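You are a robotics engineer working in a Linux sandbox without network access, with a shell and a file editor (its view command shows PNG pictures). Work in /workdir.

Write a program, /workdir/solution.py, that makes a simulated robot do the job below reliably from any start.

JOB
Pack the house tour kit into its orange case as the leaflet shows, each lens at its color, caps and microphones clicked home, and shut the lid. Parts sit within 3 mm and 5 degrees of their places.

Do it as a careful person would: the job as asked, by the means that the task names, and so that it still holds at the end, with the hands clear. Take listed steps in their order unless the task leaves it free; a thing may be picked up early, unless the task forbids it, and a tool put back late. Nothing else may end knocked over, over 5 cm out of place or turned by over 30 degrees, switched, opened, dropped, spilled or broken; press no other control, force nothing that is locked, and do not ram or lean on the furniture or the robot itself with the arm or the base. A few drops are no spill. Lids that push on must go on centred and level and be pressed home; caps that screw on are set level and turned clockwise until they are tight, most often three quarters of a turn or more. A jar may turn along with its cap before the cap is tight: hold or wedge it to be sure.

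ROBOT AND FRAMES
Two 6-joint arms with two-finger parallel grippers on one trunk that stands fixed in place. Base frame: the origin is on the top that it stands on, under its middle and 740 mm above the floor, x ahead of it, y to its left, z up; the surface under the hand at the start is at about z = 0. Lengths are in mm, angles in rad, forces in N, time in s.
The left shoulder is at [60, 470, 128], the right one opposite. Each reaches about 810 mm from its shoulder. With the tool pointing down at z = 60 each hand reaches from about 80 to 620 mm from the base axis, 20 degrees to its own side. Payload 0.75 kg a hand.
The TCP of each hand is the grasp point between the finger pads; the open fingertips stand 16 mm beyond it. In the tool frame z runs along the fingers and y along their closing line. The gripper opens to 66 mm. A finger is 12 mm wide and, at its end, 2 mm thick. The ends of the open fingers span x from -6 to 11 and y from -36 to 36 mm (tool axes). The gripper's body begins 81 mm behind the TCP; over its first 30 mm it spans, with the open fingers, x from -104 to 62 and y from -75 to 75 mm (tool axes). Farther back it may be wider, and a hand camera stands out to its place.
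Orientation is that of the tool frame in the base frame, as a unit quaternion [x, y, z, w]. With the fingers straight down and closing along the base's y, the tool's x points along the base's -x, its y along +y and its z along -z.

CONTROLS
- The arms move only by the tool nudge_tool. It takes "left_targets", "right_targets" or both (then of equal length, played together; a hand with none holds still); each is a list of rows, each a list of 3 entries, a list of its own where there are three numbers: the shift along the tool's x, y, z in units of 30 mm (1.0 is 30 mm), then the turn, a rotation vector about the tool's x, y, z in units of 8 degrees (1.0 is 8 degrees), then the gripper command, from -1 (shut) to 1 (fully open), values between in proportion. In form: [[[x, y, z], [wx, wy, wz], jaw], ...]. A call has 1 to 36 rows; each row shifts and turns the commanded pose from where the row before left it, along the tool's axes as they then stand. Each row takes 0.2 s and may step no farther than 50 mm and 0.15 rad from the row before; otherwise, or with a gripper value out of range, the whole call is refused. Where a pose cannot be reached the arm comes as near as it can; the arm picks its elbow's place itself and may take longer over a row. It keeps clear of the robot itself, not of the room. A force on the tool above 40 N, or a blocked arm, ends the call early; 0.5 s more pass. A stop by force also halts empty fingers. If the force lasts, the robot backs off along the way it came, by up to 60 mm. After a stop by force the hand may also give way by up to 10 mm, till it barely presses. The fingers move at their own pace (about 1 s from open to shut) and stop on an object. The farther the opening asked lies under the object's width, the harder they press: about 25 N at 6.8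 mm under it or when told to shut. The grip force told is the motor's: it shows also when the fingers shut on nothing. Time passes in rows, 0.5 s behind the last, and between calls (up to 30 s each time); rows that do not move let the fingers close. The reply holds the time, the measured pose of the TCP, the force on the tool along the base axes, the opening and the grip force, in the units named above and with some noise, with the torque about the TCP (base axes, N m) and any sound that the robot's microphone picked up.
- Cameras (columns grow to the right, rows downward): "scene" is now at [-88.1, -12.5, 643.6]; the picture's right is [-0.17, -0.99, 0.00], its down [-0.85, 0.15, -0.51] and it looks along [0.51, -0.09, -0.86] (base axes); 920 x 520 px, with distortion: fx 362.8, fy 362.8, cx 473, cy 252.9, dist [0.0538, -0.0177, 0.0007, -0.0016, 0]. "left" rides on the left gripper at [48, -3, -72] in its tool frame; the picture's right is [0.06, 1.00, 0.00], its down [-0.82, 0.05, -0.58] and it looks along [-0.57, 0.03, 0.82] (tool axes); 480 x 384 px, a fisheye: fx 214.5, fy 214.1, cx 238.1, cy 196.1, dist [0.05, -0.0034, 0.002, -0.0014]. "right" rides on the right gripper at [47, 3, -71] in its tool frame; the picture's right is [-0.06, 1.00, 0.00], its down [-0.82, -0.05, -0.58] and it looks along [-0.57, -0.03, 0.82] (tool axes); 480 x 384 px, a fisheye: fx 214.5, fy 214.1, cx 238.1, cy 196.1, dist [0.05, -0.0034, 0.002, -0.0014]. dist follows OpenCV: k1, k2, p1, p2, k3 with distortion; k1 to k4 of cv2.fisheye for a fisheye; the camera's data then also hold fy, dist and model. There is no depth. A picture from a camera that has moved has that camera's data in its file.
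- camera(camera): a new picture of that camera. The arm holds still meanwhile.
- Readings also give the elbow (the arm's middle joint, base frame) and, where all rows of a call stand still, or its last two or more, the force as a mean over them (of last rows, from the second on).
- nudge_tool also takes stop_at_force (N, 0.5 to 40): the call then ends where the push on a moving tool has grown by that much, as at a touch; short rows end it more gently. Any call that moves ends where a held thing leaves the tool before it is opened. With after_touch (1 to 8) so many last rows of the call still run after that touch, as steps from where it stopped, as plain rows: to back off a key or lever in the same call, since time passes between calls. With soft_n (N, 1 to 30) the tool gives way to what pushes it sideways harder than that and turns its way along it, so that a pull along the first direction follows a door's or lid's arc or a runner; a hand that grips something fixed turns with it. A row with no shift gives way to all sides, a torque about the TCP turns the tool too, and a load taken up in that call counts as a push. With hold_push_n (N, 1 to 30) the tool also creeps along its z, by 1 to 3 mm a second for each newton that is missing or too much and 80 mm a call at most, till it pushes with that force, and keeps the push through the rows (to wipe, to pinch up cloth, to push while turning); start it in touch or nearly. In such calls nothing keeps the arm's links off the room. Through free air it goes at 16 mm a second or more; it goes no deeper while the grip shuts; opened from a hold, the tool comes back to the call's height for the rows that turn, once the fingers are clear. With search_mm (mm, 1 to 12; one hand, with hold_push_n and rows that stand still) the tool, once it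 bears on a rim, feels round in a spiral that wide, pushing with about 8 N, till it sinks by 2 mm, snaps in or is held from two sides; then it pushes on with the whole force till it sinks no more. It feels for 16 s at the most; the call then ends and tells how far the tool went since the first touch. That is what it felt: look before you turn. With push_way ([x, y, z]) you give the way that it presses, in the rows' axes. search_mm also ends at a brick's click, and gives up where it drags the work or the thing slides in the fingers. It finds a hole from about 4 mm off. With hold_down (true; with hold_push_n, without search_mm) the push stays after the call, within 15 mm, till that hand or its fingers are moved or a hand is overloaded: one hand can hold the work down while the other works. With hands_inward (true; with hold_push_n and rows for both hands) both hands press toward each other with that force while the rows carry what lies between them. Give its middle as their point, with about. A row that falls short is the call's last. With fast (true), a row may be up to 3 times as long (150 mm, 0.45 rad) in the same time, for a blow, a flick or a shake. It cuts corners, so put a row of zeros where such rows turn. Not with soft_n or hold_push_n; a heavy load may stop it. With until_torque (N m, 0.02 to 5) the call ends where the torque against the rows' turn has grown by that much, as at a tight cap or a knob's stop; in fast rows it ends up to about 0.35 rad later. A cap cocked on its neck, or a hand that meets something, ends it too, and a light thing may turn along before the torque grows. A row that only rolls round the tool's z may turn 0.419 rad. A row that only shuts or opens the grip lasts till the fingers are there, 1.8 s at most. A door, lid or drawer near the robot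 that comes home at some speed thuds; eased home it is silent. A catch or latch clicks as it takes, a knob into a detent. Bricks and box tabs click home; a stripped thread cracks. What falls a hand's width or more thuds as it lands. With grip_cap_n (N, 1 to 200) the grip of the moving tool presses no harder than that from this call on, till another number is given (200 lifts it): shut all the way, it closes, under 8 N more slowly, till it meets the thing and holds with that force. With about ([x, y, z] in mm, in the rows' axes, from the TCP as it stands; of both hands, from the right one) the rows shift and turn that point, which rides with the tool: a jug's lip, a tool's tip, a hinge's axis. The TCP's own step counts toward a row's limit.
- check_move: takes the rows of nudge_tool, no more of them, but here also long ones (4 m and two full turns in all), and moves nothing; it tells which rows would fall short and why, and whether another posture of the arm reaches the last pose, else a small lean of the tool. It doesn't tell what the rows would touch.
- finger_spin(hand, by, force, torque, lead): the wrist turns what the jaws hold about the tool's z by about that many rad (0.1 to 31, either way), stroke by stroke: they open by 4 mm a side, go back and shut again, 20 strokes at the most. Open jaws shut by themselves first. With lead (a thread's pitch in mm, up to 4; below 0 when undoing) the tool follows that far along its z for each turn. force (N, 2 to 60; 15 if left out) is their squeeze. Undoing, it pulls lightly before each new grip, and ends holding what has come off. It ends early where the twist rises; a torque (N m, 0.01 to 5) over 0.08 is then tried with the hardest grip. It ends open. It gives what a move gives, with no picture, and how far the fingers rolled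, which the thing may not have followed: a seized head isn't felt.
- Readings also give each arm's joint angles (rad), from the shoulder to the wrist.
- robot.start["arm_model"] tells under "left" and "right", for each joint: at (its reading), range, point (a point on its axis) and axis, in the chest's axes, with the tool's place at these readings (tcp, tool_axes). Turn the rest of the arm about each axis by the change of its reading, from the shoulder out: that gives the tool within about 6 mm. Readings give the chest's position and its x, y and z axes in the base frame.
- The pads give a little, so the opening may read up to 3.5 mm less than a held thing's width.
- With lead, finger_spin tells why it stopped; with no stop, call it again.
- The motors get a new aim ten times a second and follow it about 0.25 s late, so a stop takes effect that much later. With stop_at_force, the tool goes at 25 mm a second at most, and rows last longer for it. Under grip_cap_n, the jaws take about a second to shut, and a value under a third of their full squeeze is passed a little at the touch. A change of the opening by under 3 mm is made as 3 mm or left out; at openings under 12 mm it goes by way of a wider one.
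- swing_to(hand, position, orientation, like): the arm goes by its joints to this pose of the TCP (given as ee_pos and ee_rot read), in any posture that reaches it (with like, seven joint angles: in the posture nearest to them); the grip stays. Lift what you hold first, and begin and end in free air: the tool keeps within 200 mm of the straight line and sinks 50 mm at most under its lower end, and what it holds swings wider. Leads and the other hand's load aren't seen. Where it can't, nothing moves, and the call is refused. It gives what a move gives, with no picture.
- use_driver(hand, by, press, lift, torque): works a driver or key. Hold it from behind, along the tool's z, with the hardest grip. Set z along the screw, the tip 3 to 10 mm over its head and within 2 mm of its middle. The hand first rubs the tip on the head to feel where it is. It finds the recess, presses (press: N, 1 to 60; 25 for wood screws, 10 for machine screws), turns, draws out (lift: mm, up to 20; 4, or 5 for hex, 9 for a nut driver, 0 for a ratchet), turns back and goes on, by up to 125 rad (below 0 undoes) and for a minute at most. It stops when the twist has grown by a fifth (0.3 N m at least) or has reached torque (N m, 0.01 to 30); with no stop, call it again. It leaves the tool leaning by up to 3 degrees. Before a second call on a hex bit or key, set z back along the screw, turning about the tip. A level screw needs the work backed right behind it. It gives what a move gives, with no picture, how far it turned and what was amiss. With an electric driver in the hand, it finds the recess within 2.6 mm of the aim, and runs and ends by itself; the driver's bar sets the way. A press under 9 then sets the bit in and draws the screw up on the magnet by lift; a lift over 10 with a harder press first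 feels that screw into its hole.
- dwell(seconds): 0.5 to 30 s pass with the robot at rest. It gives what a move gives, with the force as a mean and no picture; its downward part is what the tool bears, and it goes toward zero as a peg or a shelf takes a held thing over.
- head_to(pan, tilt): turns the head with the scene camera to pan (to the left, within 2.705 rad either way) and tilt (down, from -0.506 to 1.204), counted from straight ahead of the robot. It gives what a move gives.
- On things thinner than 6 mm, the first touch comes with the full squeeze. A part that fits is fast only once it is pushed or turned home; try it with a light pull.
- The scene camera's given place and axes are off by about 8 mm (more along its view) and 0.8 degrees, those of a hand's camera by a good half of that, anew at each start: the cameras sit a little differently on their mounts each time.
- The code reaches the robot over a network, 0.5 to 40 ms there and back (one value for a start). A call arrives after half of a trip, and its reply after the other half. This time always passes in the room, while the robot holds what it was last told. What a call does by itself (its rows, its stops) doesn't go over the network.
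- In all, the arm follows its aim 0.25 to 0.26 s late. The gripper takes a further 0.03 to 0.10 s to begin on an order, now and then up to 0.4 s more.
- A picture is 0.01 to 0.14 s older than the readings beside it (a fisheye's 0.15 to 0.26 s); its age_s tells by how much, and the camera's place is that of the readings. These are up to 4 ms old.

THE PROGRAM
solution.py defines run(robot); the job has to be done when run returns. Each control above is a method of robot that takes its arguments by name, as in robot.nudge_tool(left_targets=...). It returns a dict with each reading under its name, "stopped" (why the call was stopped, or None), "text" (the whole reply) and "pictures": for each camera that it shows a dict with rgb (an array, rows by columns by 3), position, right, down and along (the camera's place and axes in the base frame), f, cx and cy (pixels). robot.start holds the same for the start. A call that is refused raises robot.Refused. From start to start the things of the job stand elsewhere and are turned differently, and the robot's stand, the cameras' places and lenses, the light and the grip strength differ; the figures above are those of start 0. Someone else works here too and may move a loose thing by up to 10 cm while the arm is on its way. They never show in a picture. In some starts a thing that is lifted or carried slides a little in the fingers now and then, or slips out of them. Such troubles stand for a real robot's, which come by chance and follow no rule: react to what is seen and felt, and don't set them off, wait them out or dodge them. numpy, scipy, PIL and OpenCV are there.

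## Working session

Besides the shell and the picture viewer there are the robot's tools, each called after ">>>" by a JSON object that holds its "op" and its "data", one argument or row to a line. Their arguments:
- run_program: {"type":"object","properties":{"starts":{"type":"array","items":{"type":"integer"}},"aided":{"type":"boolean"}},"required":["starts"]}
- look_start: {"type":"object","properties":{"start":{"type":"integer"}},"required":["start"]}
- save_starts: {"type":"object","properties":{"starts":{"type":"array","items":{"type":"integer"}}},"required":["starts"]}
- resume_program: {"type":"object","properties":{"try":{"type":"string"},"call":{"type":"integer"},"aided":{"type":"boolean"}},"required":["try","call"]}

Start 0 reads:
t: 0.0
left_ee_pos: [290.8, 201.5, 272.5]
left_ee_rot: [0.001, 1.0, 0.004, -0.003]
left_wrist_force: [0.1, -0.1, -0.2]
left_moment: [0.01, 0.02, 0.0]
left_grip_width: 65.9
left_grip_force: 0.0
left_joint angles: [0.862, 0.0, 0.0, 1.422, 0.0, 1.731, 0.859]
left_elbow: [98.8, 425.3, 427.9]
right_ee_pos: [279.0, -71.2, 270.0]
right_ee_rot: [-0.003, 1.0, -0.007, -0.004]
right_wrist_force: [0.3, -0.3, 0.1]
right_moment: [0.0, 0.01, -0.02]
right_grip_width: 65.9
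right_grip_force: 0.1
right_joint angles: [1.068, 0.4, 0.0, 0.873, 0.0, 1.887, 1.061]
right_elbow: [143.1, -320.1, 381.2]
chest position: [0.0, 0.0, 127.8]
chest axes: [[1.0, 0.0, 0.0], [0.0, 1.0, 0.0], [0.0, 0.0, 1.0]]
head pan, tilt: [-0.173, 1.031]
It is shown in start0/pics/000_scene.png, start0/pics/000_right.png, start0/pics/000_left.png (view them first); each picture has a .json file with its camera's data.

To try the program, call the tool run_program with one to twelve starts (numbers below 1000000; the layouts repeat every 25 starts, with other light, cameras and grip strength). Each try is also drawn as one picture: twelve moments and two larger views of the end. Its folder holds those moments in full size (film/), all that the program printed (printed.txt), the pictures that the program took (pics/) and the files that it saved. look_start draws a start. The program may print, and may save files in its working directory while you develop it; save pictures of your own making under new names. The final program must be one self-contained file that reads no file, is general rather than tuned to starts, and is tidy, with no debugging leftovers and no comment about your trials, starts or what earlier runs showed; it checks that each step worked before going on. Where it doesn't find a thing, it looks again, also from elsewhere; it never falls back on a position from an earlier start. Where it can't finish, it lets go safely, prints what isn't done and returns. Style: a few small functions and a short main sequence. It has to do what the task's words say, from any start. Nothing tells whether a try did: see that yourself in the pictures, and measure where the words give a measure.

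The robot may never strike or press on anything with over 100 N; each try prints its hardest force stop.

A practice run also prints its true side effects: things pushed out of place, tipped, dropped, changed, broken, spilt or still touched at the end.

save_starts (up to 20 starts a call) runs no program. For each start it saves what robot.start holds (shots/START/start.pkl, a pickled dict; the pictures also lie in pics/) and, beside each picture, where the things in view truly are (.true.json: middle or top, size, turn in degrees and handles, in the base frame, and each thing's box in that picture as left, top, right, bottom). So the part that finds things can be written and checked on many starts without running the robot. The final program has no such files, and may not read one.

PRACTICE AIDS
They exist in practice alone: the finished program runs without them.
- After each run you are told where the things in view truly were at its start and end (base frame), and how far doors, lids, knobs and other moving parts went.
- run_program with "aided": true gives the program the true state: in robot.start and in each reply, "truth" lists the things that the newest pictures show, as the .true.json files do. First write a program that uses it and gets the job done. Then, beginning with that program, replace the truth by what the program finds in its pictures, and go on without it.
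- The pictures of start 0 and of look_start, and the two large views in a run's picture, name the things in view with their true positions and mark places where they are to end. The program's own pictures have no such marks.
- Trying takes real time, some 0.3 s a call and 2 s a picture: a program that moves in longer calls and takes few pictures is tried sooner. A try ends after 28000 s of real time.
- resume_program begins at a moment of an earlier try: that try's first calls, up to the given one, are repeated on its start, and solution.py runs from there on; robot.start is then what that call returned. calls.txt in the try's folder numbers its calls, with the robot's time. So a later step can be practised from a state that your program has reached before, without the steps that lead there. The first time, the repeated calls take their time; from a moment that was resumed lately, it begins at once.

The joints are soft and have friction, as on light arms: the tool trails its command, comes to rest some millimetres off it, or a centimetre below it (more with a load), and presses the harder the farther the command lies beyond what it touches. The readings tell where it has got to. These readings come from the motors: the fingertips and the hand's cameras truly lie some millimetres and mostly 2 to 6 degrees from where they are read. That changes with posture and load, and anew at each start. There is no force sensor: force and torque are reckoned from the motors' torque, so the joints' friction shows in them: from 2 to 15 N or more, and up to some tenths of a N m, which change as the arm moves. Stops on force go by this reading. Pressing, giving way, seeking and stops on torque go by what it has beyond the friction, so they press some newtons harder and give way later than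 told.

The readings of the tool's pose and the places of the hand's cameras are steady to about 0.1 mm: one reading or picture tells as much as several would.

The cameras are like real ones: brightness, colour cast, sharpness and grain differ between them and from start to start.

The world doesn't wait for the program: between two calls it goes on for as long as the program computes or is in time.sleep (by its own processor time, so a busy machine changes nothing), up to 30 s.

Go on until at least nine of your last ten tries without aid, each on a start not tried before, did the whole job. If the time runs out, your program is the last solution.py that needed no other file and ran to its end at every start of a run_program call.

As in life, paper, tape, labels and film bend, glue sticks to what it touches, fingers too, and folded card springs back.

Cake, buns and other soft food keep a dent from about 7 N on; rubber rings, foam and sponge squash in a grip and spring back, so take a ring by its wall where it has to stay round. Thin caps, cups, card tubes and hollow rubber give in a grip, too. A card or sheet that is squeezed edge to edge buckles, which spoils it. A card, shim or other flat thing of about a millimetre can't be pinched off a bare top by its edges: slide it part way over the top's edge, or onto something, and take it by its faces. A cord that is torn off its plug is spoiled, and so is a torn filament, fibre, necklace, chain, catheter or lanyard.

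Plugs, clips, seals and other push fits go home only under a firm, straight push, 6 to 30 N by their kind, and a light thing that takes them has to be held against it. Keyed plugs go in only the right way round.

```bash
cd /workdir; ls -laR . | head -50; cat start0/pics/*.json; nproc; free -g; python3 -c "import cv2, scipy, numpy; print(cv2.__version__, scipy.__version__, numpy.__version__)"; pip list 2>/dev/null
```

```text
.:
total 16
drwxr-xr-x  4 agent agent 4096 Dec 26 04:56 .
drwxr-xr-x 22 root  root  4096 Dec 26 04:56 ..
drwxr-xr-x  2 agent agent 4096 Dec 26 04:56 pics
drwxr-xr-x  3 agent agent 4096 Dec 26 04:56 start0

./pics:
total 8
drwxr-xr-x 2 agent agent 4096 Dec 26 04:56 .
drwxr-xr-x 4 agent agent 4096 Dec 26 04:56 ..

./start0:
total 12
drwxr-xr-x 3 agent agent 4096 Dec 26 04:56 .
drwxr-xr-x 4 agent agent 4096 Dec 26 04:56 ..
drwxr-xr-x 2 agent agent 4096 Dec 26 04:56 pics

./start0/pics:
total 1188
drwxr-xr-x 2 agent agent   4096 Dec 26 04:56 .
drwxr-xr-x 3 agent agent   4096 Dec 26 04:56 ..
-rw-r--r-- 1 agent agent    269 Jan  1  1970 000_left.json
-rw-r--r-- 1 agent agent 246667 Jan  1  1970 000_left.png
-rw-r--r-- 1 agent agent    270 Jan  1  1970 000_right.json
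-rw-r--r-- 1 agent agent 297348 Jan  1  1970 000_right.png
-rw-r--r-- 1 agent agent    275 Jan  1  1970 000_scene.json
-rw-r--r-- 1 agent agent 643317 Jan  1  1970 000_scene.png
{"position": [243.3, 198.8, 344.1], "right": [-0.0562, 0.9984, 0.0093], "down": [0.8202, 0.0408, 0.5707], "along": [0.5693, 0.0397, -0.8211], "f": 214.5, "cx": 238.1, "cy": 196.1, "fy": 214.1, "dist": [0.05, -0.0034, 0.002, -0.0014], "model": "fisheye", "age_s": 0.192}{"position": [233.1, -67.4, 340.6], "right": [0.0555, 0.9983, -0.0154], "down": [0.821, -0.0369, 0.5698], "along": [0.5683, -0.0442, -0.8216], "f": 214.5, "cx": 238.1, "cy": 196.1, "fy": 214.1, "dist": [0.05, -0.0034, 0.002, -0.0014], "model": "fisheye", "age_s": 0.224}{"position": [-88.1, -12.5, 643.6], "right": [-0.1711, -0.9853, 0.0], "down": [-0.8455, 0.1468, -0.5134], "along": [0.5058, -0.0878, -0.8582], "f": 362.8, "cx": 473.0, "cy": 252.9, "fy": 362.8, "dist": [0.0538, -0.0177, 0.0007, -0.0016, 0], "model": "radial", "age_s": 0.014}2
               total        used        free      shared  buff/cache   available
Mem:               3           0           3           0           0           3
Swap:              0           0           0
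4.12.0 1.16.1 2.3.5
```

View /workdir/start0/pics/000_scene.png

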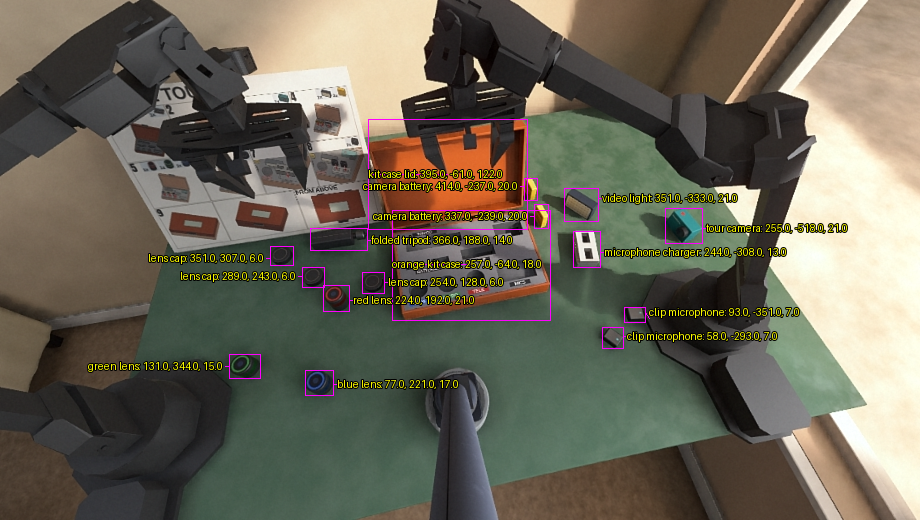

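View /workdir/start0/pics/000_right.png

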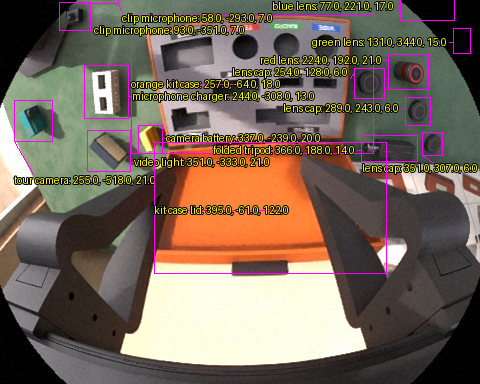

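View /workdir/start0/pics/000_left.png

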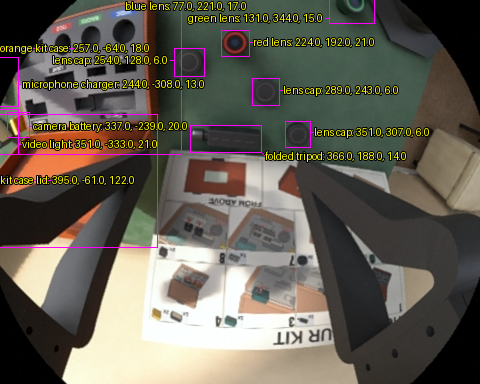

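>>> {"op": "save_starts", "data": {
  "starts": [0,1,2,3,4,5,6,7,8,9,10,11]
}}

```text
shots/0: start.pkl, pics/000_scene.true.json, pics/000_right.true.json, pics/000_left.true.json
shots/1: start.pkl, pics/000_scene.true.json, pics/000_right.true.json, pics/000_left.true.json
shots/2: start.pkl, pics/000_scene.true.json, pics/000_right.true.json, pics/000_left.true.json
shots/3: start.pkl, pics/000_scene.true.json, pics/000_right.true.json, pics/000_left.true.json
shots/4: start.pkl, pics/000_scene.true.json, pics/000_right.true.json, pics/000_left.true.json
shots/5: start.pkl, pics/000_scene.true.json, pics/000_right.true.json, pics/000_left.true.json
shots/6: start.pkl, pics/000_scene.true.json, pics/000_right.true.json, pics/000_left.true.json
shots/7: start.pkl, pics/000_scene.true.json, pics/000_right.true.json, pics/000_left.true.json
shots/8: start.pkl, pics/000_scene.true.json, pics/000_right.true.json, pics/000_left.true.json
shots/9: start.pkl, pics/000_scene.true.json, pics/000_right.true.json, pics/000_left.true.json
shots/10: start.pkl, pics/000_scene.true.json, pics/000_right.true.json, pics/000_left.true.json
shots/11: start.pkl, pics/000_scene.true.json, pics/000_right.true.json, pics/000_left.true.json
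```

```bash
cd /workdir; ls -R shots/0; python3 -c "
import json,pickle
d=json.load(open('shots/0/pics/000_scene.true.json'))
for x in (d if isinstance(d,list) else d.items()): print(x)
s=pickle.load(open('shots/0/start.pkl','rb'))
for k,v in s.items():
    if k!='pictures': print(k,':',v)
print({k:list(v.keys()) for k,v in s['pictures'].items()})
"
```

```text
shots/0:
pics
start.pkl

shots/0/pics:
000_left.json
000_left.png
000_left.true.json
000_right.json
000_right.png
000_right.true.json
000_scene.json
000_scene.png
000_scene.true.json
('time_s', 0.0)
('things', [{'name': 'orange kit case', 'centre': [257.0, -64.0, 18.0], 'size': [280.0, 180.0, 36.0], 'yaw': -89.0, 'tilt': 0, 'foot_top_z': [0.0, 36.0], 'box': [392, 210, 550, 320]}, {'name': 'blue lens', 'centre': [77.0, 221.0, 17.0], 'size': [34.0, 34.0, 34.0], 'yaw': -167.0, 'tilt': 0, 'foot_top_z': [0.0, 34.0], 'box': [305, 370, 333, 395]}, {'name': 'green lens', 'centre': [131.0, 344.0, 15.0], 'size': [34.0, 34.0, 30.0], 'yaw': 86.0, 'tilt': 0, 'foot_top_z': [0.0, 30.0], 'box': [229, 354, 260, 378]}, {'name': 'red lens', 'centre': [224.0, 192.0, 21.0], 'size': [34.0, 34.0, 42.0], 'yaw': -6.0, 'tilt': 0, 'foot_top_z': [0.0, 42.0], 'box': [323, 285, 349, 311]}, {'name': 'microphone charger', 'centre': [244.0, -308.0, 13.0], 'size': [72.0, 38.0, 26.0], 'yaw': 169.0, 'tilt': 0, 'foot_top_z': [0.0, 26.0], 'box': [573, 231, 600, 267]}, {'name': 'camera battery', 'centre': [337.0, -239.0, 20.0], 'size': [34.0, 13.0, 40.0], 'yaw': -170.0, 'tilt': 0, 'foot_top_z': [0.0, 40.0], 'box': [534, 204, 548, 228]}, {'name': 'camera battery', 'centre': [414.0, -237.0, 20.0], 'size': [34.0, 13.0, 40.0], 'yaw': -173.0, 'tilt': 0, 'foot_top_z': [0.0, 40.0], 'box': [524, 178, 537, 200]}, {'name': 'video light', 'centre': [351.0, -333.0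, 21.0], 'size': [66.0, 22.0, 42.0], 'yaw': -143.0, 'tilt': 0, 'foot_top_z': [0.0, 42.0], 'box': [564, 188, 598, 221]}, {'name': 'tour camera', 'centre': [255.0, -518.0, 21.0], 'size': [58.0, 35.0, 42.0], 'yaw': -170.0, 'tilt': 0, 'foot_top_z': [0.0, 42.0], 'box': [665, 208, 702, 243]}, {'name': 'folded tripod', 'centre': [366.0, 188.0, 14.0], 'size': [111.0, 28.0, 28.0], 'yaw': -90.0, 'tilt': 0, 'foot_top_z': [0.0, 28.0], 'box': [310, 228, 367, 250]}, {'name': 'lens cap', 'centre': [254.0, 128.0, 6.0], 'size': [39.0, 39.0, 12.0], 'yaw': -163.0, 'tilt': 0, 'foot_top_z': [0.0, 12.0], 'box': [362, 272, 384, 293]}, {'name': 'lens cap', 'centre': [289.0, 243.0, 6.0], 'size': [39.0, 39.0, 12.0], 'yaw': -128.0, 'tilt': 0, 'foot_top_z': [0.0, 12.0], 'box': [302, 267, 324, 287]}, {'name': 'lens cap', 'centre': [351.0, 307.0, 6.0], 'size': [39.0, 39.0, 12.0], 'yaw': -1.0, 'tilt': 0, 'foot_top_z': [0.0, 12.0], 'box': [270, 246, 293, 265]}, {'name': 'clip microphone', 'centre': [58.0, -293.0, 7.0], 'size': [24.0, 14.0, 28.0], 'yaw': -52.0, 'tilt': 90, 'foot_top_z': [0.0, 14.0], 'box': [602, 327, 623, 348]}, {'name': 'clip microphone', 'centre': [93.0, -351.0, 7.0], 'size': [24.0, 14.0, 28.0], 'yaw': -8.0, 'tilt': 90, 'foot_top_z': [0.0, 14.0], 'box': [624, 307, 645, 322]}, {'name': 'kit case lid', 'centre': [395.0, -61.0, 122.0], 'handles': [[419.0, -60.0, 216.0]], 'moves': 'turns', 'axis': [-0.02, 1.0, 0.0], 'pivot': [350.0, -62.0, 36.0], 'now': 105.0, 'shut_open': [0.0, 105.0], 'box': [368, 119, 527, 229]}])
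stopped : None
text : t: 0.0
left_ee_pos: [290.8, 201.5, 272.5]
left_ee_rot: [0.001, 1.0, 0.004, -0.003]
left_wrist_force: [0.1, -0.1, -0.2]
left_moment: [0.01, 0.02, 0.0]
left_grip_width: 65.9
left_grip_force: 0.0
left_joint angles: [0.862, 0.0, 0.0, 1.422, 0.0, 1.731, 0.859]
left_elbow: [98.8, 425.3, 427.9]
right_ee_pos: [279.0, -71.2, 270.0]
right_ee_rot: [-0.003, 1.0, -0.007, -0.004]
right_wrist_force: [0.3, -0.3, 0.1]
right_moment: [0.0, 0.01, -0.02]
right_grip_width: 65.9
right_grip_force: 0.1
right_joint angles: [1.068, 0.4, 0.0, 0.873, 0.0, 1.887, 1.061]
right_elbow: [143.1, -320.1, 381.2]
chest position: [0.0, 0.0, 127.8]
chest axes: [[1.0, 0.0, 0.0], [0.0, 1.0, 0.0], [0.0, 0.0, 1.0]]
head pan, tilt: [-0.173, 1.031]
t : 0.0
left_ee_pos : [290.8, 201.5, 272.5]
left_ee_rot : [0.001, 1.0, 0.004, -0.003]
left_wrist_force : [0.1, -0.1, -0.2]
left_moment : [0.01, 0.02, 0.0]
left_grip_width : 65.9
left_grip_force : 0.0
left_joint angles : [0.862, 0.0, 0.0, 1.422, 0.0, 1.731, 0.859]
left_elbow : [98.8, 425.3, 427.9]
right_ee_pos : [279.0, -71.2, 270.0]
right_ee_rot : [-0.003, 1.0, -0.007, -0.004]
right_wrist_force : [0.3, -0.3, 0.1]
right_moment : [0.0, 0.01, -0.02]
right_grip_width : 65.9
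right_grip_force : 0.1
right_joint angles : [1.068, 0.4, 0.0, 0.873, 0.0, 1.887, 1.061]
right_elbow : [143.1, -320.1, 381.2]
chest position : [0.0, 0.0, 127.8]
chest axes : [[1.0, 0.0, 0.0], [0.0, 1.0, 0.0], [0.0, 0.0, 1.0]]
head pan, tilt : [-0.173, 1.031]
arm_model : {'left': {'at': [0.86167, 0.00035, 0.0, 1.42209, -0.00052, 1.73084, 0.85853], 'range': [[-3.05433, 3.05433], [-1.81514, 1.22173], [0.0, 0.0], [0.03491, 3.10669], [-3.05433, 3.05433], [-1.8326, 2.19911], [-3.05433, 3.05433]], 'point': [[60.0, 470.0, -48.0], [60.0, 470.0, 0.0], [60.0, 470.0, 0.0], [98.8, 424.7, 300.0], [227.6, 274.6, 329.6], [292.0, 199.5, 344.3], [291.3, 200.5, 239.6]], 'axis': [[0.0, 0.0, -1.0], [0.7589, 0.6512, 0.0], [0.0, 0.0, 0.0], [0.7589, 0.6512, 0.0], [-0.644, 0.7506, -0.1477], [0.7589, 0.6512, 0.0006], [0.0073, -0.0094, 0.9999]], 'slides': [False, False, False, False, False, False, False], 'tcp': [290.7, 201.4, 144.6], 'tool_axes': [[-1.0, 0.0022, 0.0065], [0.0023, 1.0, 0.0094], [-0.0065, 0.0094, -0.9999]]}, 'right': {'at': [1.06814, 0.39968, 0.0, 0.87214, 0.0007, 1.88653, 1.06203], 'range': [[-3.05433, 3.05433], [-1.81514, 1.22173], [0.0, 0.0], [0.03491, 3.10669], [-3.05433, 3.05433], [-1.8326, 2.19911], [-3.05433, 3.05433]], 'point': [[60.0, -470.0, -48.0], [60.0, -470.0, 0.0], [60.0, -470.0, 0.0], [142.7, -319.6, 253.2], [234.7, -152.1, 312.1], [280.8, -68.4, 341.6], [279.8, -69.9, 236.8]], 'axis': [[0.0, 0.0, 1.0], [-0.8763, 0.4817, 0.0], [0.0, 0.0, 0.0], [-0.8763, 0.4817, 0.0], [0.4603, 0.8375, 0.2945], [-0.8764, 0.4815, 0.0007], [-0.0087, -0.0144, -0.9999]], 'slides': [False, False, False, False, False, False, False], 'tcp': [279.1, -71.3, 141.9], 'tool_axes': [[-1.0, -0.0056, 0.008], [-0.0057, 0.9999, -0.0143], [-0.0079, -0.0143, -0.9999]]}}
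{'scene': ['position', 'right', 'down', 'along', 'f', 'cx', 'cy', 'fy', 'dist', 'model', 'age_s', 'rgb'], 'right': ['position', 'right', 'down', 'along', 'f', 'cx', 'cy', 'fy', 'dist', 'model', 'age_s', 'rgb'], 'left': ['position', 'right', 'down', 'along', 'f', 'cx', 'cy', 'fy', 'dist', 'model', 'age_s', 'rgb']}
```

>>> {"op": "save_starts", "data": {
  "starts": [12,13,14,15,16,17,18,19,20,21,22,23,24]
}}

```text
shots/12: start.pkl, pics/000_scene.true.json, pics/000_right.true.json, pics/000_left.true.json
shots/13: start.pkl, pics/000_scene.true.json, pics/000_right.true.json, pics/000_left.true.json
shots/14: start.pkl, pics/000_scene.true.json, pics/000_right.true.json, pics/000_left.true.json
shots/15: start.pkl, pics/000_scene.true.json, pics/000_right.true.json, pics/000_left.true.json
shots/16: start.pkl, pics/000_scene.true.json, pics/000_right.true.json, pics/000_left.true.json
shots/17: start.pkl, pics/000_scene.true.json, pics/000_right.true.json, pics/000_left.true.json
shots/18: start.pkl, pics/000_scene.true.json, pics/000_right.true.json, pics/000_left.true.json
shots/19: start.pkl, pics/000_scene.true.json, pics/000_right.true.json, pics/000_left.true.json
shots/20: start.pkl, pics/000_scene.true.json, pics/000_right.true.json, pics/000_left.true.json
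shots/21: start.pkl, pics/000_scene.true.json, pics/000_right.true.json, pics/000_left.true.json
shots/22: start.pkl, pics/000_scene.true.json, pics/000_right.true.json, pics/000_left.true.json
shots/23: start.pkl, pics/000_scene.true.json, pics/000_right.true.json, pics/000_left.true.json
shots/24: start.pkl, pics/000_scene.true.json, pics/000_right.true.json, pics/000_left.true.json
```

```bash
cd /workdir; mkdir -p v; python3 -c "
import json,pickle
for s in range(25):
    d=json.load(open(f'shots/{s}/pics/000_scene.true.json'))['things']
    print(s, ' | '.join(f\"{x['name'].split()[-1][:5] if 'lens' not in x['name'] or 'cap' in x['name'] else x['name'][:3]} {x['centre'][0]:.0f},{x['centre'][1]:.0f},{x.get('yaw',0):.0f}\" for x in d))
import collections
z=collections.defaultdict(set)
for s in range(25):
    d=json.load(open(f'shots/{s}/pics/000_scene.true.json'))['things']
    for x in d: z[x['name']].add((tuple(x.get('size',[])),x.get('tilt'),tuple(x.get('foot_top_z',[])),x.get('now')))
for k,v in z.items(): print(k,v)
"
python3 -c "
from PIL import Image
ims=[Image.open(f'/workdir/shots/{s}/pics/000_scene.png') for s in range(1,7)]
W=Image.new('RGB',(1840,1560))
for i,m in enumerate(ims): W.paste(m,((i%2)*920,(i//2)*520))
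W.save('/workdir/v/a.png')
"
```

```text
0 case 257,-64,-89 | blu 77,221,-167 | gre 131,344,86 | red 224,192,-6 | charg 244,-308,169 | batte 337,-239,-170 | batte 414,-237,-173 | light 351,-333,-143 | camer 255,-518,-170 | tripo 366,188,-90 | cap 254,128,-163 | cap 289,243,-128 | cap 351,307,-1 | micro 58,-293,-52 | micro 93,-351,-8 | lid 395,-61,0
1 case 339,-28,-88 | blu 259,257,-23 | gre 120,277,-126 | red 204,196,-124 | batte 432,-335,-36 | batte 261,-230,-41 | light 522,-258,-52 | camer 343,-227,-121 | tripo 434,268,-97 | cap 184,78,-132 | cap 364,183,-145 | cap 218,376,8 | micro 168,-224,158 | micro 165,-313,-146 | lid 478,-24,0 | leafl 581,297,-88
2 case 284,29,-111 | blu 148,247,83 | gre 124,320,-80 | red 230,246,-144 | charg 35,-102,-2 | batte 399,-184,-149 | batte 303,-188,71 | light 360,-361,22 | camer 511,-314,-95 | tripo 430,314,-77 | cap 348,255,-86 | cap 338,318,96 | cap 408,418,-166 | micro 265,-246,136 | micro 173,-303,-8 | leafl 609,386,-91
3 case 393,11,-10 | blu 237,244,-138 | gre 385,347,39 | red 163,105,-164 | charg 358,-254,87 | batte 100,-151,134 | batte 194,-135,-136 | light 552,-162,142 | camer 400,-398,28 | tripo 424,220,-59 | cap 282,172,-90 | cap 343,218,-101 | cap 207,357,11 | micro 184,-203,-10 | micro 132,-230,-31 | lid 417,148,0
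4 case 206,29,-80 | blu 163,222,-100 | gre 205,414,-97 | red 20,106,-176 | charg 284,-369,14 | batte 201,-304,-144 | batte 171,-191,47 | light 505,-188,-147 | camer 382,-106,-74 | tripo 373,395,88 | cap 396,151,58 | cap 231,328,16 | cap 274,471,44 | micro 379,-240,10 | micro 74,-339,5 | lid 343,52,0
5 case 351,3,-159 | blu 283,183,1 | gre 126,291,110 | red 207,232,-15 | charg 288,-245,24 | batte 509,-352,-121 | light 233,-461,-178 | camer 380,-443,-25 | tripo 421,236,-113 | cap 340,204,-91 | cap 289,290,-59 | cap 364,345,-119 | micro 285,-380,-151 | micro 133,-333,11 | lid 401,-127,0 | leafl 603,369,-87
6 case 320,40,-90 | blu 140,321,-12 | gre 222,443,0 | red 148,131,111 | charg 195,-196,-11 | batte 549,-284,-85 | batte 462,-145,-81 | light 376,-168,-118 | camer 425,-276,80 | tripo 432,306,87 | cap 204,267,-92 | cap 342,266,-164 | cap 321,368,-78 | micro 279,-331,-6 | micro 226,-391,179 | lid 459,40,0
7 case 345,24,-89 | blu 76,257,142 | gre 158,310,-98 | red 115,121,171 | charg 338,-425,-55 | batte 487,-295,-2 | batte 212,-108,-155 | light 249,-210,-178 | camer 325,-258,-6 | tripo 399,384,85 | cap 265,220,173 | cap 341,288,-72 | cap 255,389,15 | micro 132,-299,-93 | micro 219,-400,100 | lid 484,26,0
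8 case 336,-91,-98 | blu 102,131,-156 | gre 141,283,11 | red 270,102,57 | charg 112,-138,-42 | batte 116,-280,159 | light 391,-465,-80 | camer 537,-410,173 | tripo 414,183,1 | cap 348,122,15 | cap 206,197,-169 | cap 313,299,162 | micro 355,-330,16 | micro 175,-366,56 | lid 473,-110,0 | leafl 585,256,-90
9 case 306,-45,-83 | blu 183,218,-2 | gre 132,175,-5 | red 101,87,-71 | charg 304,-287,-39 | batte 526,-423,166 | batte 132,-105,63 | light 376,-382,-25 | tripo 54,291,-176 | cap 343,166,115 | cap 272,177,84 | cap 277,355,-91 | micro 207,-359,-145 | micro 271,-521,8 | lid 444,-28,0 | leafl 547,290,-94
10 case 341,-35,-79 | blu 80,191,120 | gre 228,276,-112 | red 211,204,75 | charg 443,-284,-86 | batte 93,-264,125 | batte 249,-255,1 | light 334,-299,-118 | tripo 407,216,-72 | cap 288,180,155 | cap 324,271,-87 | cap 251,395,-25 | micro 107,-352,162 | micro 187,-425,44 | lid 477,-9,0 | leafl 599,348,-89
11 case 352,58,-93 | blu 140,295,-82 | gre 227,388,31 | red 117,226,138 | charg 135,-49,40 | batte 322,-355,63 | batte 248,-173,176 | light 369,-171,-44 | camer 534,-232,52 | tripo 403,363,86 | cap 198,214,-178 | cap 236,326,-77 | cap 305,458,177 | micro 148,-185,104 | micro 80,-302,-51 | lid 490,49,0
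12 case 288,-49,-89 | blu 21,116,82 | gre 74,243,-20 | red 123,102,-127 | charg 285,-345,91 | batte -15,-219,20 | batte 565,-231,79 | light 64,-203,-60 | camer 90,-90,-125 | tripo 361,356,112 | cap 404,180,-73 | cap 230,245,11 | cap 157,211,41 | micro 186,-429,-91 | micro 276,-458,-165 | lid 426,-47,0
13 case 245,-51,-92 | blu 137,193,-146 | gre 79,308,2 | red 147,295,19 | charg 224,-510,-23 | batte 97,-147,121 | batte 186,-274,-116 | light 354,-333,-38 | camer 272,-291,131 | tripo 327,237,94 | cap 261,189,-46 | cap 223,279,-30 | cap 226,348,90 | micro -36,-253,174 | micro 183,-430,-163 | lid 384,-56,0
14 case 324,-15,-99 | blu 175,286,108 | gre 255,307,162 | red 276,187,116 | charg 430,-341,171 | batte 140,-31,-53 | batte 349,-418,-171 | camer 265,-311,-25 | tripo 248,430,16 | cap 393,196,-66 | cap 325,263,-12 | cap 348,393,-122 | micro 118,-213,142 | micro 182,-428,-6 | lid 461,-36,0 | leafl 565,271,-94
15 case 360,3,-87 | blu 228,226,-61 | gre 211,394,-61 | red 98,187,-107 | charg 273,-447,-177 | batte 524,-235,-47 | batte 524,-104,-104 | light 330,-217,44 | camer 356,-317,49 | tripo 434,352,11 | cap 422,193,-114 | cap 329,287,167 | cap 339,477,7 | micro 208,-227,31 | micro 177,-161,175 | leafl 613,338,-89
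16 case 305,-116,-68 | blu 20,163,-150 | gre 180,220,-142 | red 176,151,-88 | charg 228,-550,56 | batte 419,-414,15 | batte 365,-312,-128 | light 282,-339,-155 | camer 28,-105,-101 | tripo 364,189,89 | cap 254,102,0 | cap 302,236,-77 | cap 174,316,-32 | micro 138,-364,-153 | micro 193,-368,-99 | lid 433,-63,0
17 case 346,-48,-80 | blu 252,250,86 | gre 235,399,37 | red 188,107,41 | charg 83,-135,-36 | batte 169,-217,-163 | light 354,-368,-169 | camer 360,-296,97 | tripo 420,267,74 | cap 321,156,-39 | cap 324,231,160 | cap 395,386,-8 | micro 204,-268,-178 | micro 272,-324,136 | lid 483,-25,0 | leafl 579,346,-89
18 case 351,-35,-95 | blu 190,285,144 | gre 322,384,-74 | red 138,107,-22 | charg 187,-60,-46 | batte 316,-223,-32 | batte 212,-202,-1 | light 175,-373,-150 | camer 489,-313,-113 | tripo 463,363,-88 | cap 258,181,-102 | cap 384,157,48 | cap 292,308,-67 | micro 282,-302,-42 | micro 339,-296,162 | lid 489,-47,0
19 case 227,94,-4 | blu 115,285,-68 | gre 197,274,144 | red 24,159,148 | charg 209,-423,-57 | batte 86,-330,10 | batte 241,-39,-33 | light 150,-195,155 | camer 265,-170,-110 | tripo 349,383,84 | cap 265,247,-54 | cap 346,271,124 | cap 261,404,-71 | micro 57,-238,172 | micro 340,-184,45 | lid 236,232,0
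20 case 329,35,-92 | blu 267,339,11 | gre 168,353,169 | red 282,226,-58 | charg 148,-72,115 | batte 289,-245,21 | light 362,-176,-12 | tripo 110,54,-98 | cap 399,234,-138 | cap 362,303,92 | cap 389,467,-20 | micro 118,-211,86 | micro 270,-406,-142 | lid 468,30,0 | leafl 584,413,-92
21 case 243,-3,-78 | blu 195,273,-128 | gre 62,311,10 | red 172,197,86 | charg 366,-264,-99 | batte 421,-322,-67 | batte 299,-190,144 | light 185,-222,100 | camer 359,-451,-136 | tripo 383,235,-71 | cap 298,197,59 | cap 302,297,144 | cap 293,452,11 | micro 56,-242,-65 | micro 298,-302,-12 | leafl 536,318,-90
22 case 235,-56,10 | blu 134,193,179 | gre 367,374,118 | red 200,171,-88 | charg 511,-190,143 | batte 238,-499,-132 | batte 48,-294,110 | light 486,-402,-57 | camer 337,-248,75 | tripo 361,209,85 | cap 206,98,-98 | cap 302,122,-76 | cap 227,257,-59 | micro 77,-232,-62 | micro 106,-349,-8 | lid 210,81,0
23 case 336,-19,-96 | blu 191,270,114 | gre 240,458,60 | red 172,127,89 | charg 150,-109,-115 | batte 318,-370,-172 | batte 380,-338,73 | light 428,-253,-139 | camer 528,-192,-58 | tripo 373,436,-177 | cap 208,197,-75 | cap 473,172,27 | cap 267,389,2 | micro 285,-242,121 | micro 209,-283,-122 | lid 474,-32,0
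24 case 306,-9,-6 | blu 237,144,-152 | gre 201,345,-103 | red 120,157,167 | charg 406,-440,-33 | batte 105,-301,49 | batte 561,-115,-45 | light 429,-348,-126 | camer 395,-220,-72 | tripo 431,315,104 | cap 334,152,-90 | cap 295,296,-78 | cap 413,428,114 | micro 240,-190,88 | micro 282,-353,151 | lid 320,129,0
orange kit case {((280.0, 180.0, 36.0), 0, (0.0, 36.0), None)}
blue lens {((34.0, 34.0, 34.0), 0, (0.0, 34.0), None)}
green lens {((34.0, 34.0, 30.0), 0, (0.0, 30.0), None)}
red lens {((34.0, 34.0, 42.0), 0, (0.0, 42.0), None)}
microphone charger {((72.0, 38.0, 26.0), 0, (0.0, 26.0), None)}
camera battery {((34.0, 13.0, 40.0), 0, (0.0, 40.0), None)}
video light {((66.0, 22.0, 42.0), 0, (0.0, 42.0), None)}
tour camera {((58.0, 35.0, 42.0), 0, (0.0, 42.0), None)}
folded tripod {((111.0, 28.0, 28.0), 0, (0.0, 28.0), None)}
lens cap {((39.0, 39.0, 12.0), 0, (0.0, 12.0), None)}
clip microphone {((24.0, 14.0, 28.0), 90, (0.0, 14.0), None)}
kit case lid {((), None, (), 105.0)}
leaflet {((420.0, 193.0, 265.0), 0, (0.0, 265.0), None)}
```

View /workdir/v/a.png

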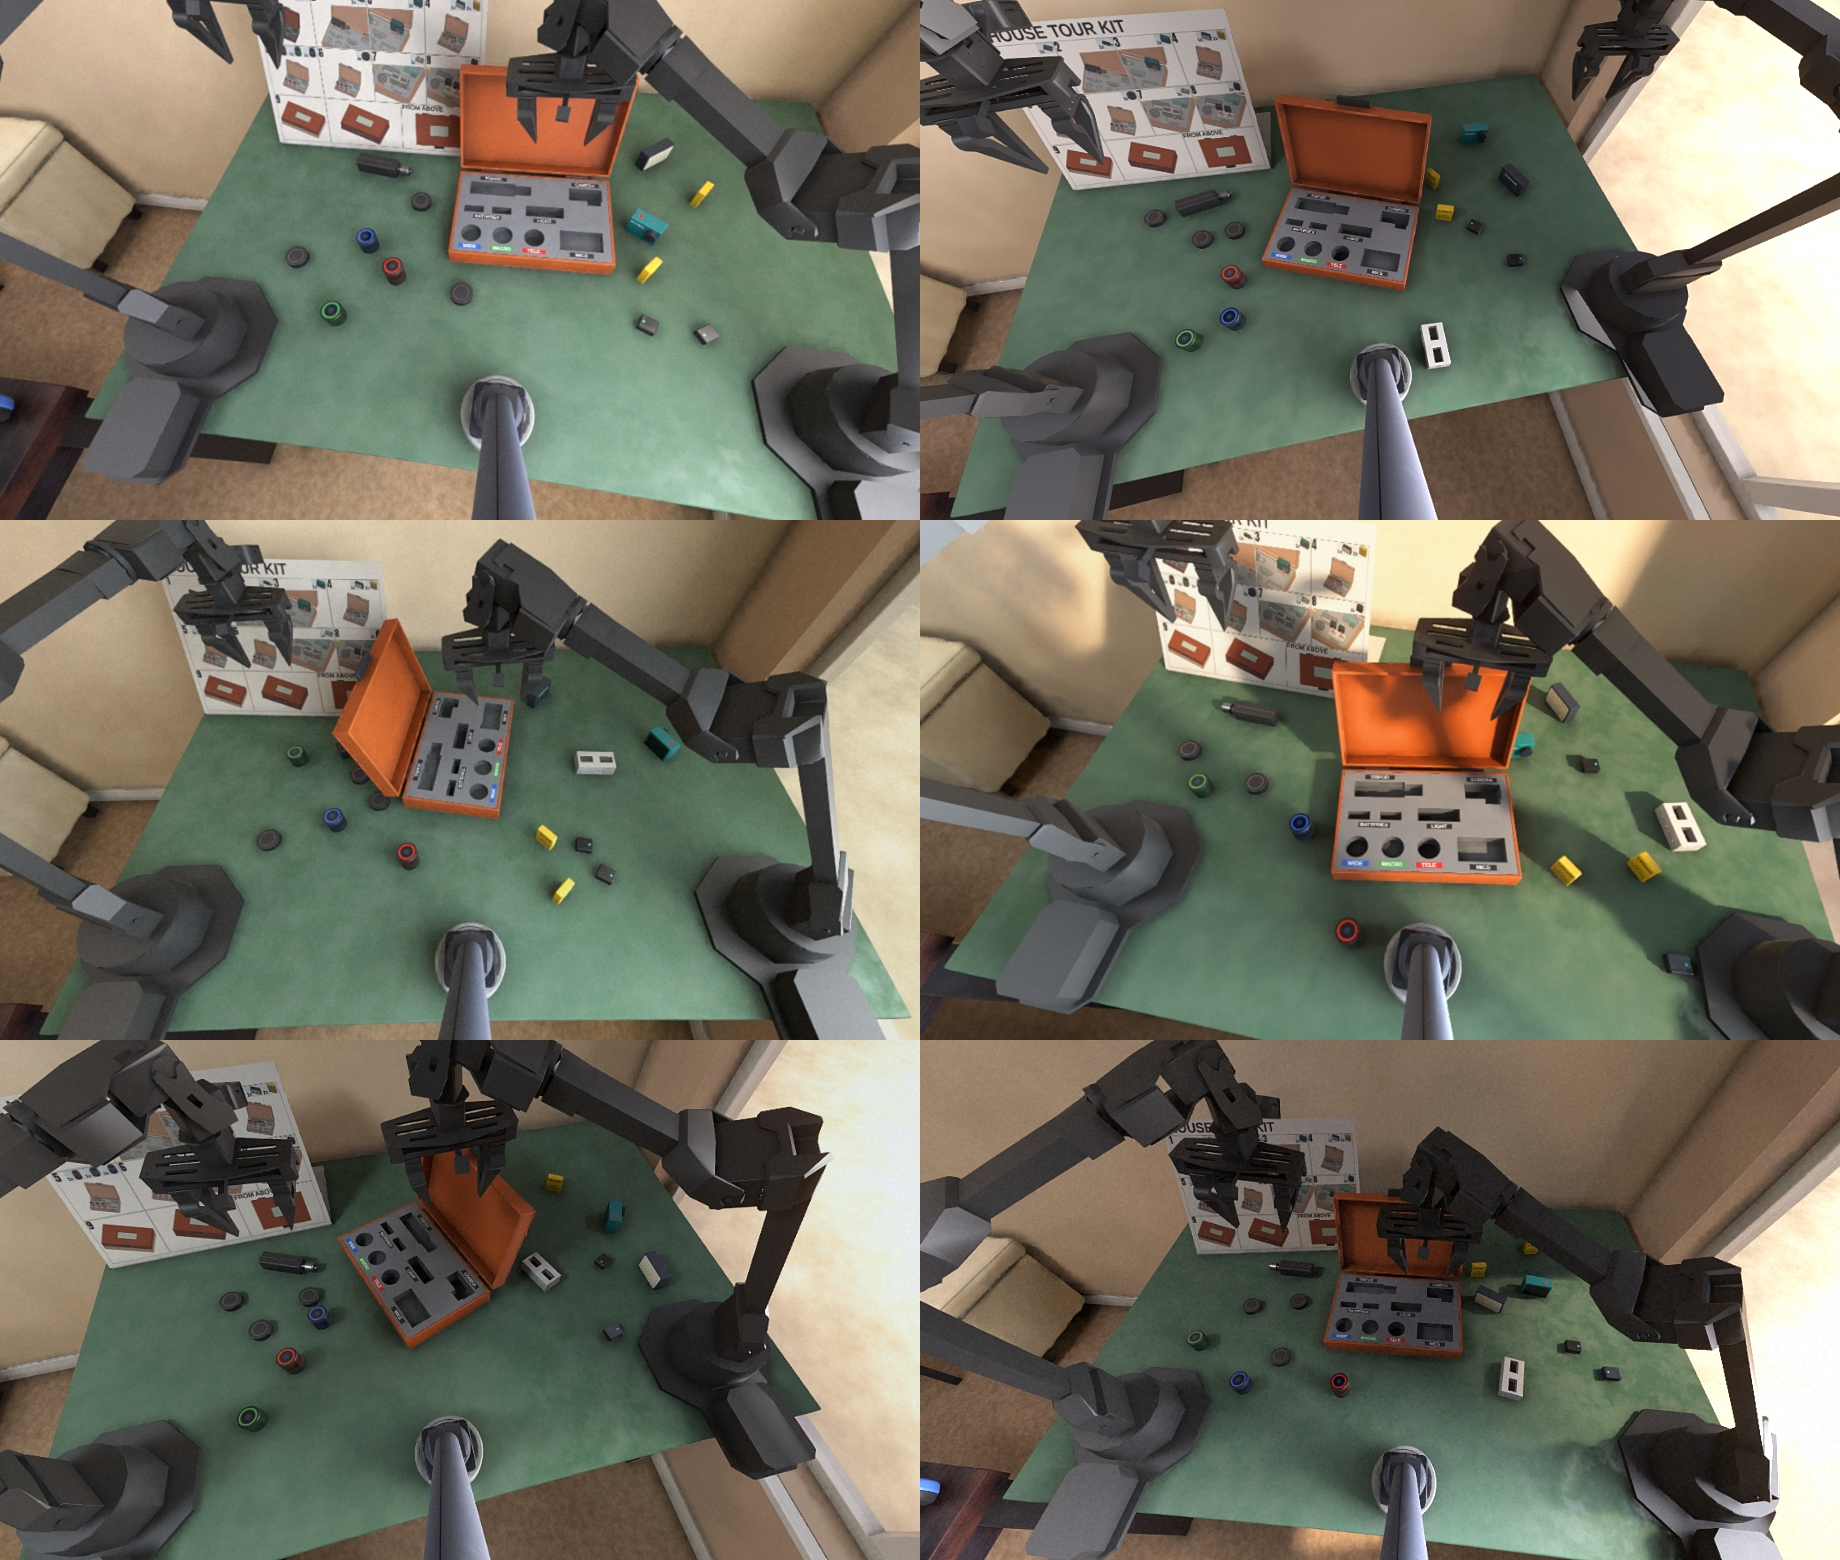

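>>> {"op": "look_start", "data": {
  "start": 2
}}

```text
t: 0.0
left_ee_pos: [293.0, 339.7, 298.1]
left_ee_rot: [0.001, 1.0, 0.003, -0.006]
left_wrist_force: [-1.0, -0.9, -0.8]
left_moment: [-0.03, -0.02, 0.0]
left_grip_width: 66.1
left_grip_force: 0.0
left_joint angles: [0.51, -0.272, 0.0, 1.625, 0.002, 1.801, 0.506]
left_elbow: [40.0, 481.0, 433.0]
right_ee_pos: [395.6, -470.5, 203.3]
right_ee_rot: [-0.002, 1.0, -0.002, -0.007]
right_wrist_force: [-0.1, -0.1, -0.5]
right_moment: [-0.01, -0.02, 0.01]
right_grip_width: 66.1
right_grip_force: 0.1
right_joint angles: [0.002, -0.066, 0.0, 1.731, -0.003, 1.491, -0.003]
right_elbow: [99.9, -469.9, 430.9]
chest position: [0.2, -0.0, 127.8]
chest axes: [[1.0, 0.0, 0.0], [0.0, 1.0, 0.0], [0.0, 0.0, 1.0]]
head pan, tilt: [-0.185, 1.086]
pictures: runs/003_start2/pics/000_scene.png, runs/003_start2/pics/000_right.png, runs/003_start2/pics/000_left.png
```

View /workdir/runs/003_start2/pics/000_scene.png

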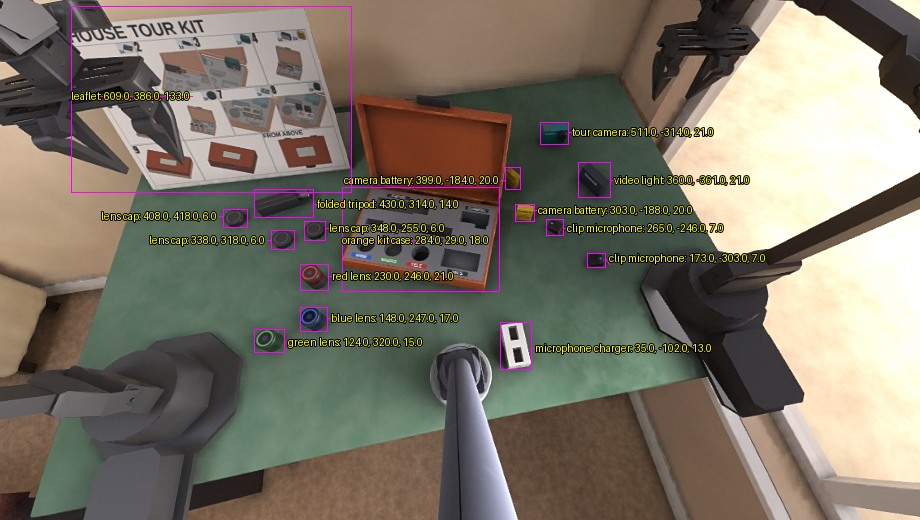

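```bash
cd /workdir; mkdir -p dev; cat > dev/base0.py <<'EOF'
import numpy as np, cv2, pickle, time, os
from scipy.spatial.transform import Rotation as Rot
np.set_printoptions(precision=2, suppress=True, linewidth=200)
def down(yaw, pitch=0.0, roll=0.0):
    """tool pointing down; yaw deg about z; pitch>0 tips fingers forward"""
    return (Rot.from_euler('z', yaw, degrees=True)*Rot.from_euler('y', -pitch, degrees=True)*Rot.from_euler('x', roll, degrees=True)).as_matrix() @ np.diag([-1.,1,-1])
class Arm:
    def __init__(s, robot, side):
        s.r=robot; s.side=side; s.jaw=1.0; s.read(robot.start)
    def read(s, d):
        s.d=d
        s.p=np.array(d[s.side+'_ee_pos']); s.R=Rot.from_quat(d[s.side+'_ee_rot']).as_matrix()
        s.q=np.array(d[s.side+'_joint angles']); s.F=np.array(d[s.side+'_wrist_force']); s.w=d[s.side+'_grip_width']
    def rows(s, p0, R0, p, R, step=40., rstep=0.14, jaw=None):
        jaw=s.jaw if jaw is None else jaw
        rv=Rot.from_matrix(R0.T@R).as_rotvec()
        n=max(1,int(np.ceil(max(np.linalg.norm(p-p0)/step, np.linalg.norm(rv)/rstep))))
        out=[]
        for i in range(n):
            Ri=R0@Rot.from_rotvec(rv*i/n).as_matrix()
            out.append([list(map(float,Ri.T@(p-p0)/n/30)), list(map(float,np.degrees(rv)/n/8)), float(jaw)])
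        return out
    def send(s, rows, **k):
        d=s.r.nudge_tool(**{s.side+'_targets':rows}, **k); s.read(d); return d
    def go(s, p, R=None, step=40., **k):
        p=np.array(p,float); R=s.R if R is None else R
        d=s.send(s.rows(s.p,s.R,p,R,step), **k)
        print(s.side,'go',p,'err',s.p-p,'rot',np.degrees(Rot.from_matrix(s.R@R.T).as_rotvec()),'F',s.F,'q',s.q,d['stopped'])
        return d
EOF
cat dev/base0.py > solution.py; cat >> solution.py <<'EOF'
def run(robot):
    print(os.getcwd(), os.listdir('.'))
    print([a for a in dir(robot) if not a.startswith('_')])
    L=Arm(robot,'left'); R=Arm(robot,'right')
    d=L.go([400,386,280],down(0,10)); print(d['text']); print(d.keys(), d['pictures'].keys())
    for i in range(2):
        L.send([[[0,0,0],[0,0,0],1]]); print(L.p)
    for y in (500,386,270):
        L.go([530,y,290],down(0,40)); robot.camera(camera='left')
        L.go([490,y,205],down(0,40)); robot.camera(camera='left')
        L.go([440,y,130],down(0,40)); robot.camera(camera='left')
    L.go([300,400,280],down(0,0))
    R.go([280,-100,260],down(-21,0)); 
    R.go([280,30,200],down(-21,0)); d=robot.camera(camera='right'); print(d['text']); print(d.keys())
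    R.go([250,30,130],down(-21,0)); robot.camera(camera='right')
    robot.camera(camera='scene')
EOF
```

```text
(no output)
```

>>> {"op": "run_program", "data": {
  "starts": [2],
  "aided": true
}}

```text
start 2: the program ran to its end; ended at 22 s after 28 calls; force stops 0; side effects: none; picture: runs/004_start2/film.png
truly, at the start (base frame, mm): orange kit case middle [284.0, 29.0, 18.0], turned -111.0 degrees; blue lens middle [148.0, 247.0, 17.0], turned 83.0 degrees; green lens middle [124.0, 320.0, 15.0], turned -80.0 degrees; red lens middle [230.0, 246.0, 21.0], turned -144.0 degrees; microphone charger middle [35.0, -102.0, 13.0], turned -2.0 degrees; camera battery middle [399.0, -184.0, 20.0], turned -149.0 degrees; camera battery middle [303.0, -188.0, 20.0], turned 71.0 degrees; video light middle [360.0, -361.0, 21.0], turned 22.0 degrees; tour camera middle [511.0, -314.0, 21.0], turned -95.0 degrees; folded tripod middle [430.0, 314.0, 14.0], turned -77.0 degrees; lens cap middle [348.0, 255.0, 6.0], turned -86.0 degrees; lens cap middle [338.0, 318.0, 6.0], turned 96.0 degrees; lens cap middle [408.0, 418.0, 6.0], turned -166.0 degrees; clip microphone middle [265.0, -246.0, 7.0], turned 136.0 degrees; clip microphone middle [173.0, -303.0, 7.0], turned -8.0 degrees; leaflet middle [609.0, 386.0, 133.0], turned -91.0 degrees
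truly, at the end (base frame, mm): orange kit case middle [284.0, 29.0, 18.0], turned -111.0 degrees; blue lens middle [148.0, 247.0, 17.0], turned 83.0 degrees; green lens middle [124.0, 320.0, 15.0], turned -80.0 degrees; red lens middle [230.0, 246.0, 21.0], turned -144.0 degrees; microphone charger middle [35.0, -102.0, 13.0], turned -2.0 degrees; camera battery middle [399.0, -184.0, 20.0], turned -149.0 degrees; camera battery middle [303.0, -188.0, 20.0], turned 71.0 degrees; video light middle [360.0, -361.0, 21.0], turned 22.0 degrees; tour camera middle [511.0, -314.0, 21.0], turned -95.0 degrees; folded tripod middle [430.0, 314.0, 14.0], turned -77.0 degrees; lens cap middle [348.0, 255.0, 6.0], turned -86.0 degrees; lens cap middle [338.0, 318.0, 6.0], turned 96.0 degrees; lens cap middle [408.0, 418.0, 6.0], turned -166.0 degrees; clip microphone middle [265.0, -246.0, 7.0], turned 136.0 degrees; clip microphone middle [173.0, -303.0, 7.0], turned -8.0 degrees; kit case lid middle [413.0, -21.0, 122.0], turned to 105.0 degrees (shut 0.0, open 105.0)
truly, parts that move: kit case lid turns from 0 (shut) to 105 (open) degrees: 105 at the start, 105 to 105 on the way, 105 at the end
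t position: [0.2, -0.0, 127.8]
chest axes: [[1.0, 0.0, 0.0], [0.0, 1.0, 0.0], [0.0, 0.0, 1.0]]
head pan, tilt: [-0.185, 1.086]
dict_keys(['stopped', 'text', 't', 'left_ee_pos', 'left_ee_rot', 'left_wrist_force', 'left_moment', 'left_grip_width', 'left_grip_force', 'left_joint angles', 'left_elbow', 'right_ee_pos', 'right_ee_rot', 'right_wrist_force', 'right_moment', 'right_grip_width', 'right_grip_force', 'right_joint angles', 'right_elbow', "left joints allow a turn about the tool's z of", 'chest position', 'chest axes', 'head pan, tilt', 'truth', 'pictures']) dict_keys([])
[396.2 385.5 277.6]
[396.3 385.5 277.7]
left go [530. 500. 290.] err [1.9 0.3 2.1] rot [-0.32  0.12 -0.12] F [-2.5  0.2 -1. ] q [-0.09 -0.04  0.    1.57  0.08  0.93 -0.12] None
left go [490. 500. 205.] err [ 6.  -0.4 -3.1] rot [-0.28  0.38 -0.23] F [ 4.2 -0.6  0. ] q [-0.1  -0.13  0.    1.96  0.12  0.62 -0.17] None
left go [440. 500. 130.] err [-0.7  0.3  1.8] rot [ 0.11 -0.35  0.04] F [2.7 0.3 0. ] q [-0.12 -0.22  0.    2.32  0.21  0.35 -0.29] None
left go [530. 386. 290.] err [-4.7  1.6 -2.1] rot [ 0.57 -0.6   0.45] F [-3.   0.6 -1.6] q [ 0.25 -0.04  0.    1.58 -0.21  0.92  0.32] None
left go [490. 386. 205.] err [ 2.9 -1.  -2. ] rot [0.32 0.85 0.12] F [ 3.2 -0.5  0.1] q [ 0.27 -0.1   0.    1.93 -0.28  0.68  0.44] None
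left go [440. 386. 130.] err [1.2 0.4 3.8] rot [-0.15  0.12  0.07] F [ 3.4 -1.5 -0.6] q [ 0.32 -0.18  0.    2.26 -0.49  0.43  0.7 ] None
left go [530. 270. 290.] err [-5.3  1.2 -0.4] rot [ 0.08 -0.5  -0.22] F [-2.3  1.5 -1.5] q [ 0.53  0.1   0.    1.4  -0.39  1.04  0.62] None
left go [490. 270. 205.] err [ 3.2 -3.3 -3.4] rot [0.22 0.38 0.08] F [ 3.3 -2.7  0.6] q [ 0.59  0.05  0.    1.75 -0.52  0.81  0.85] None
left go [440. 270. 130.] err [-0.6  3.   1.3] rot [ 0.07 -0.24  0.15] F [ 2.5 -2.   0. ] q [ 0.67 -0.01  0.    2.09 -0.76  0.62  1.2 ] None
left go [300. 400. 280.] err [-1.2  0.8 -3.5] rot [-0.11 -0.23 -0.46] F [-0.5 -0.7 -1.7] q [ 0.28 -0.36  0.    1.77  0.    1.72  0.27] None
right go [ 280. -100.  260.] err [-2.9 -1.1 -1.4] rot [-0.53 -0.37  0.13] F [-1.5 -3.2 -2.8] q [ 1.04  0.26  0.    1.13 -0.01  1.76  1.41] None
right go [280.  30. 200.] err [  4.  -12.    1.6] rot [-0.81  0.03 -0.2 ] F [-1.4 -2.7 -1.4] q [ 1.14  0.85  0.    0.31 -0.01  2.    1.51] None
taken
dict_keys(['stopped', 'text', 'taken', 'truth', 'pictures'])
right go [250.  30. 130.] err [ 0.8  1.9 -2.5] rot [-0.15 -0.2  -0.09] F [0.4 0.5 0.7] q [ 1.21  0.69  0.    0.86 -0.01  1.59  1.58] None
```

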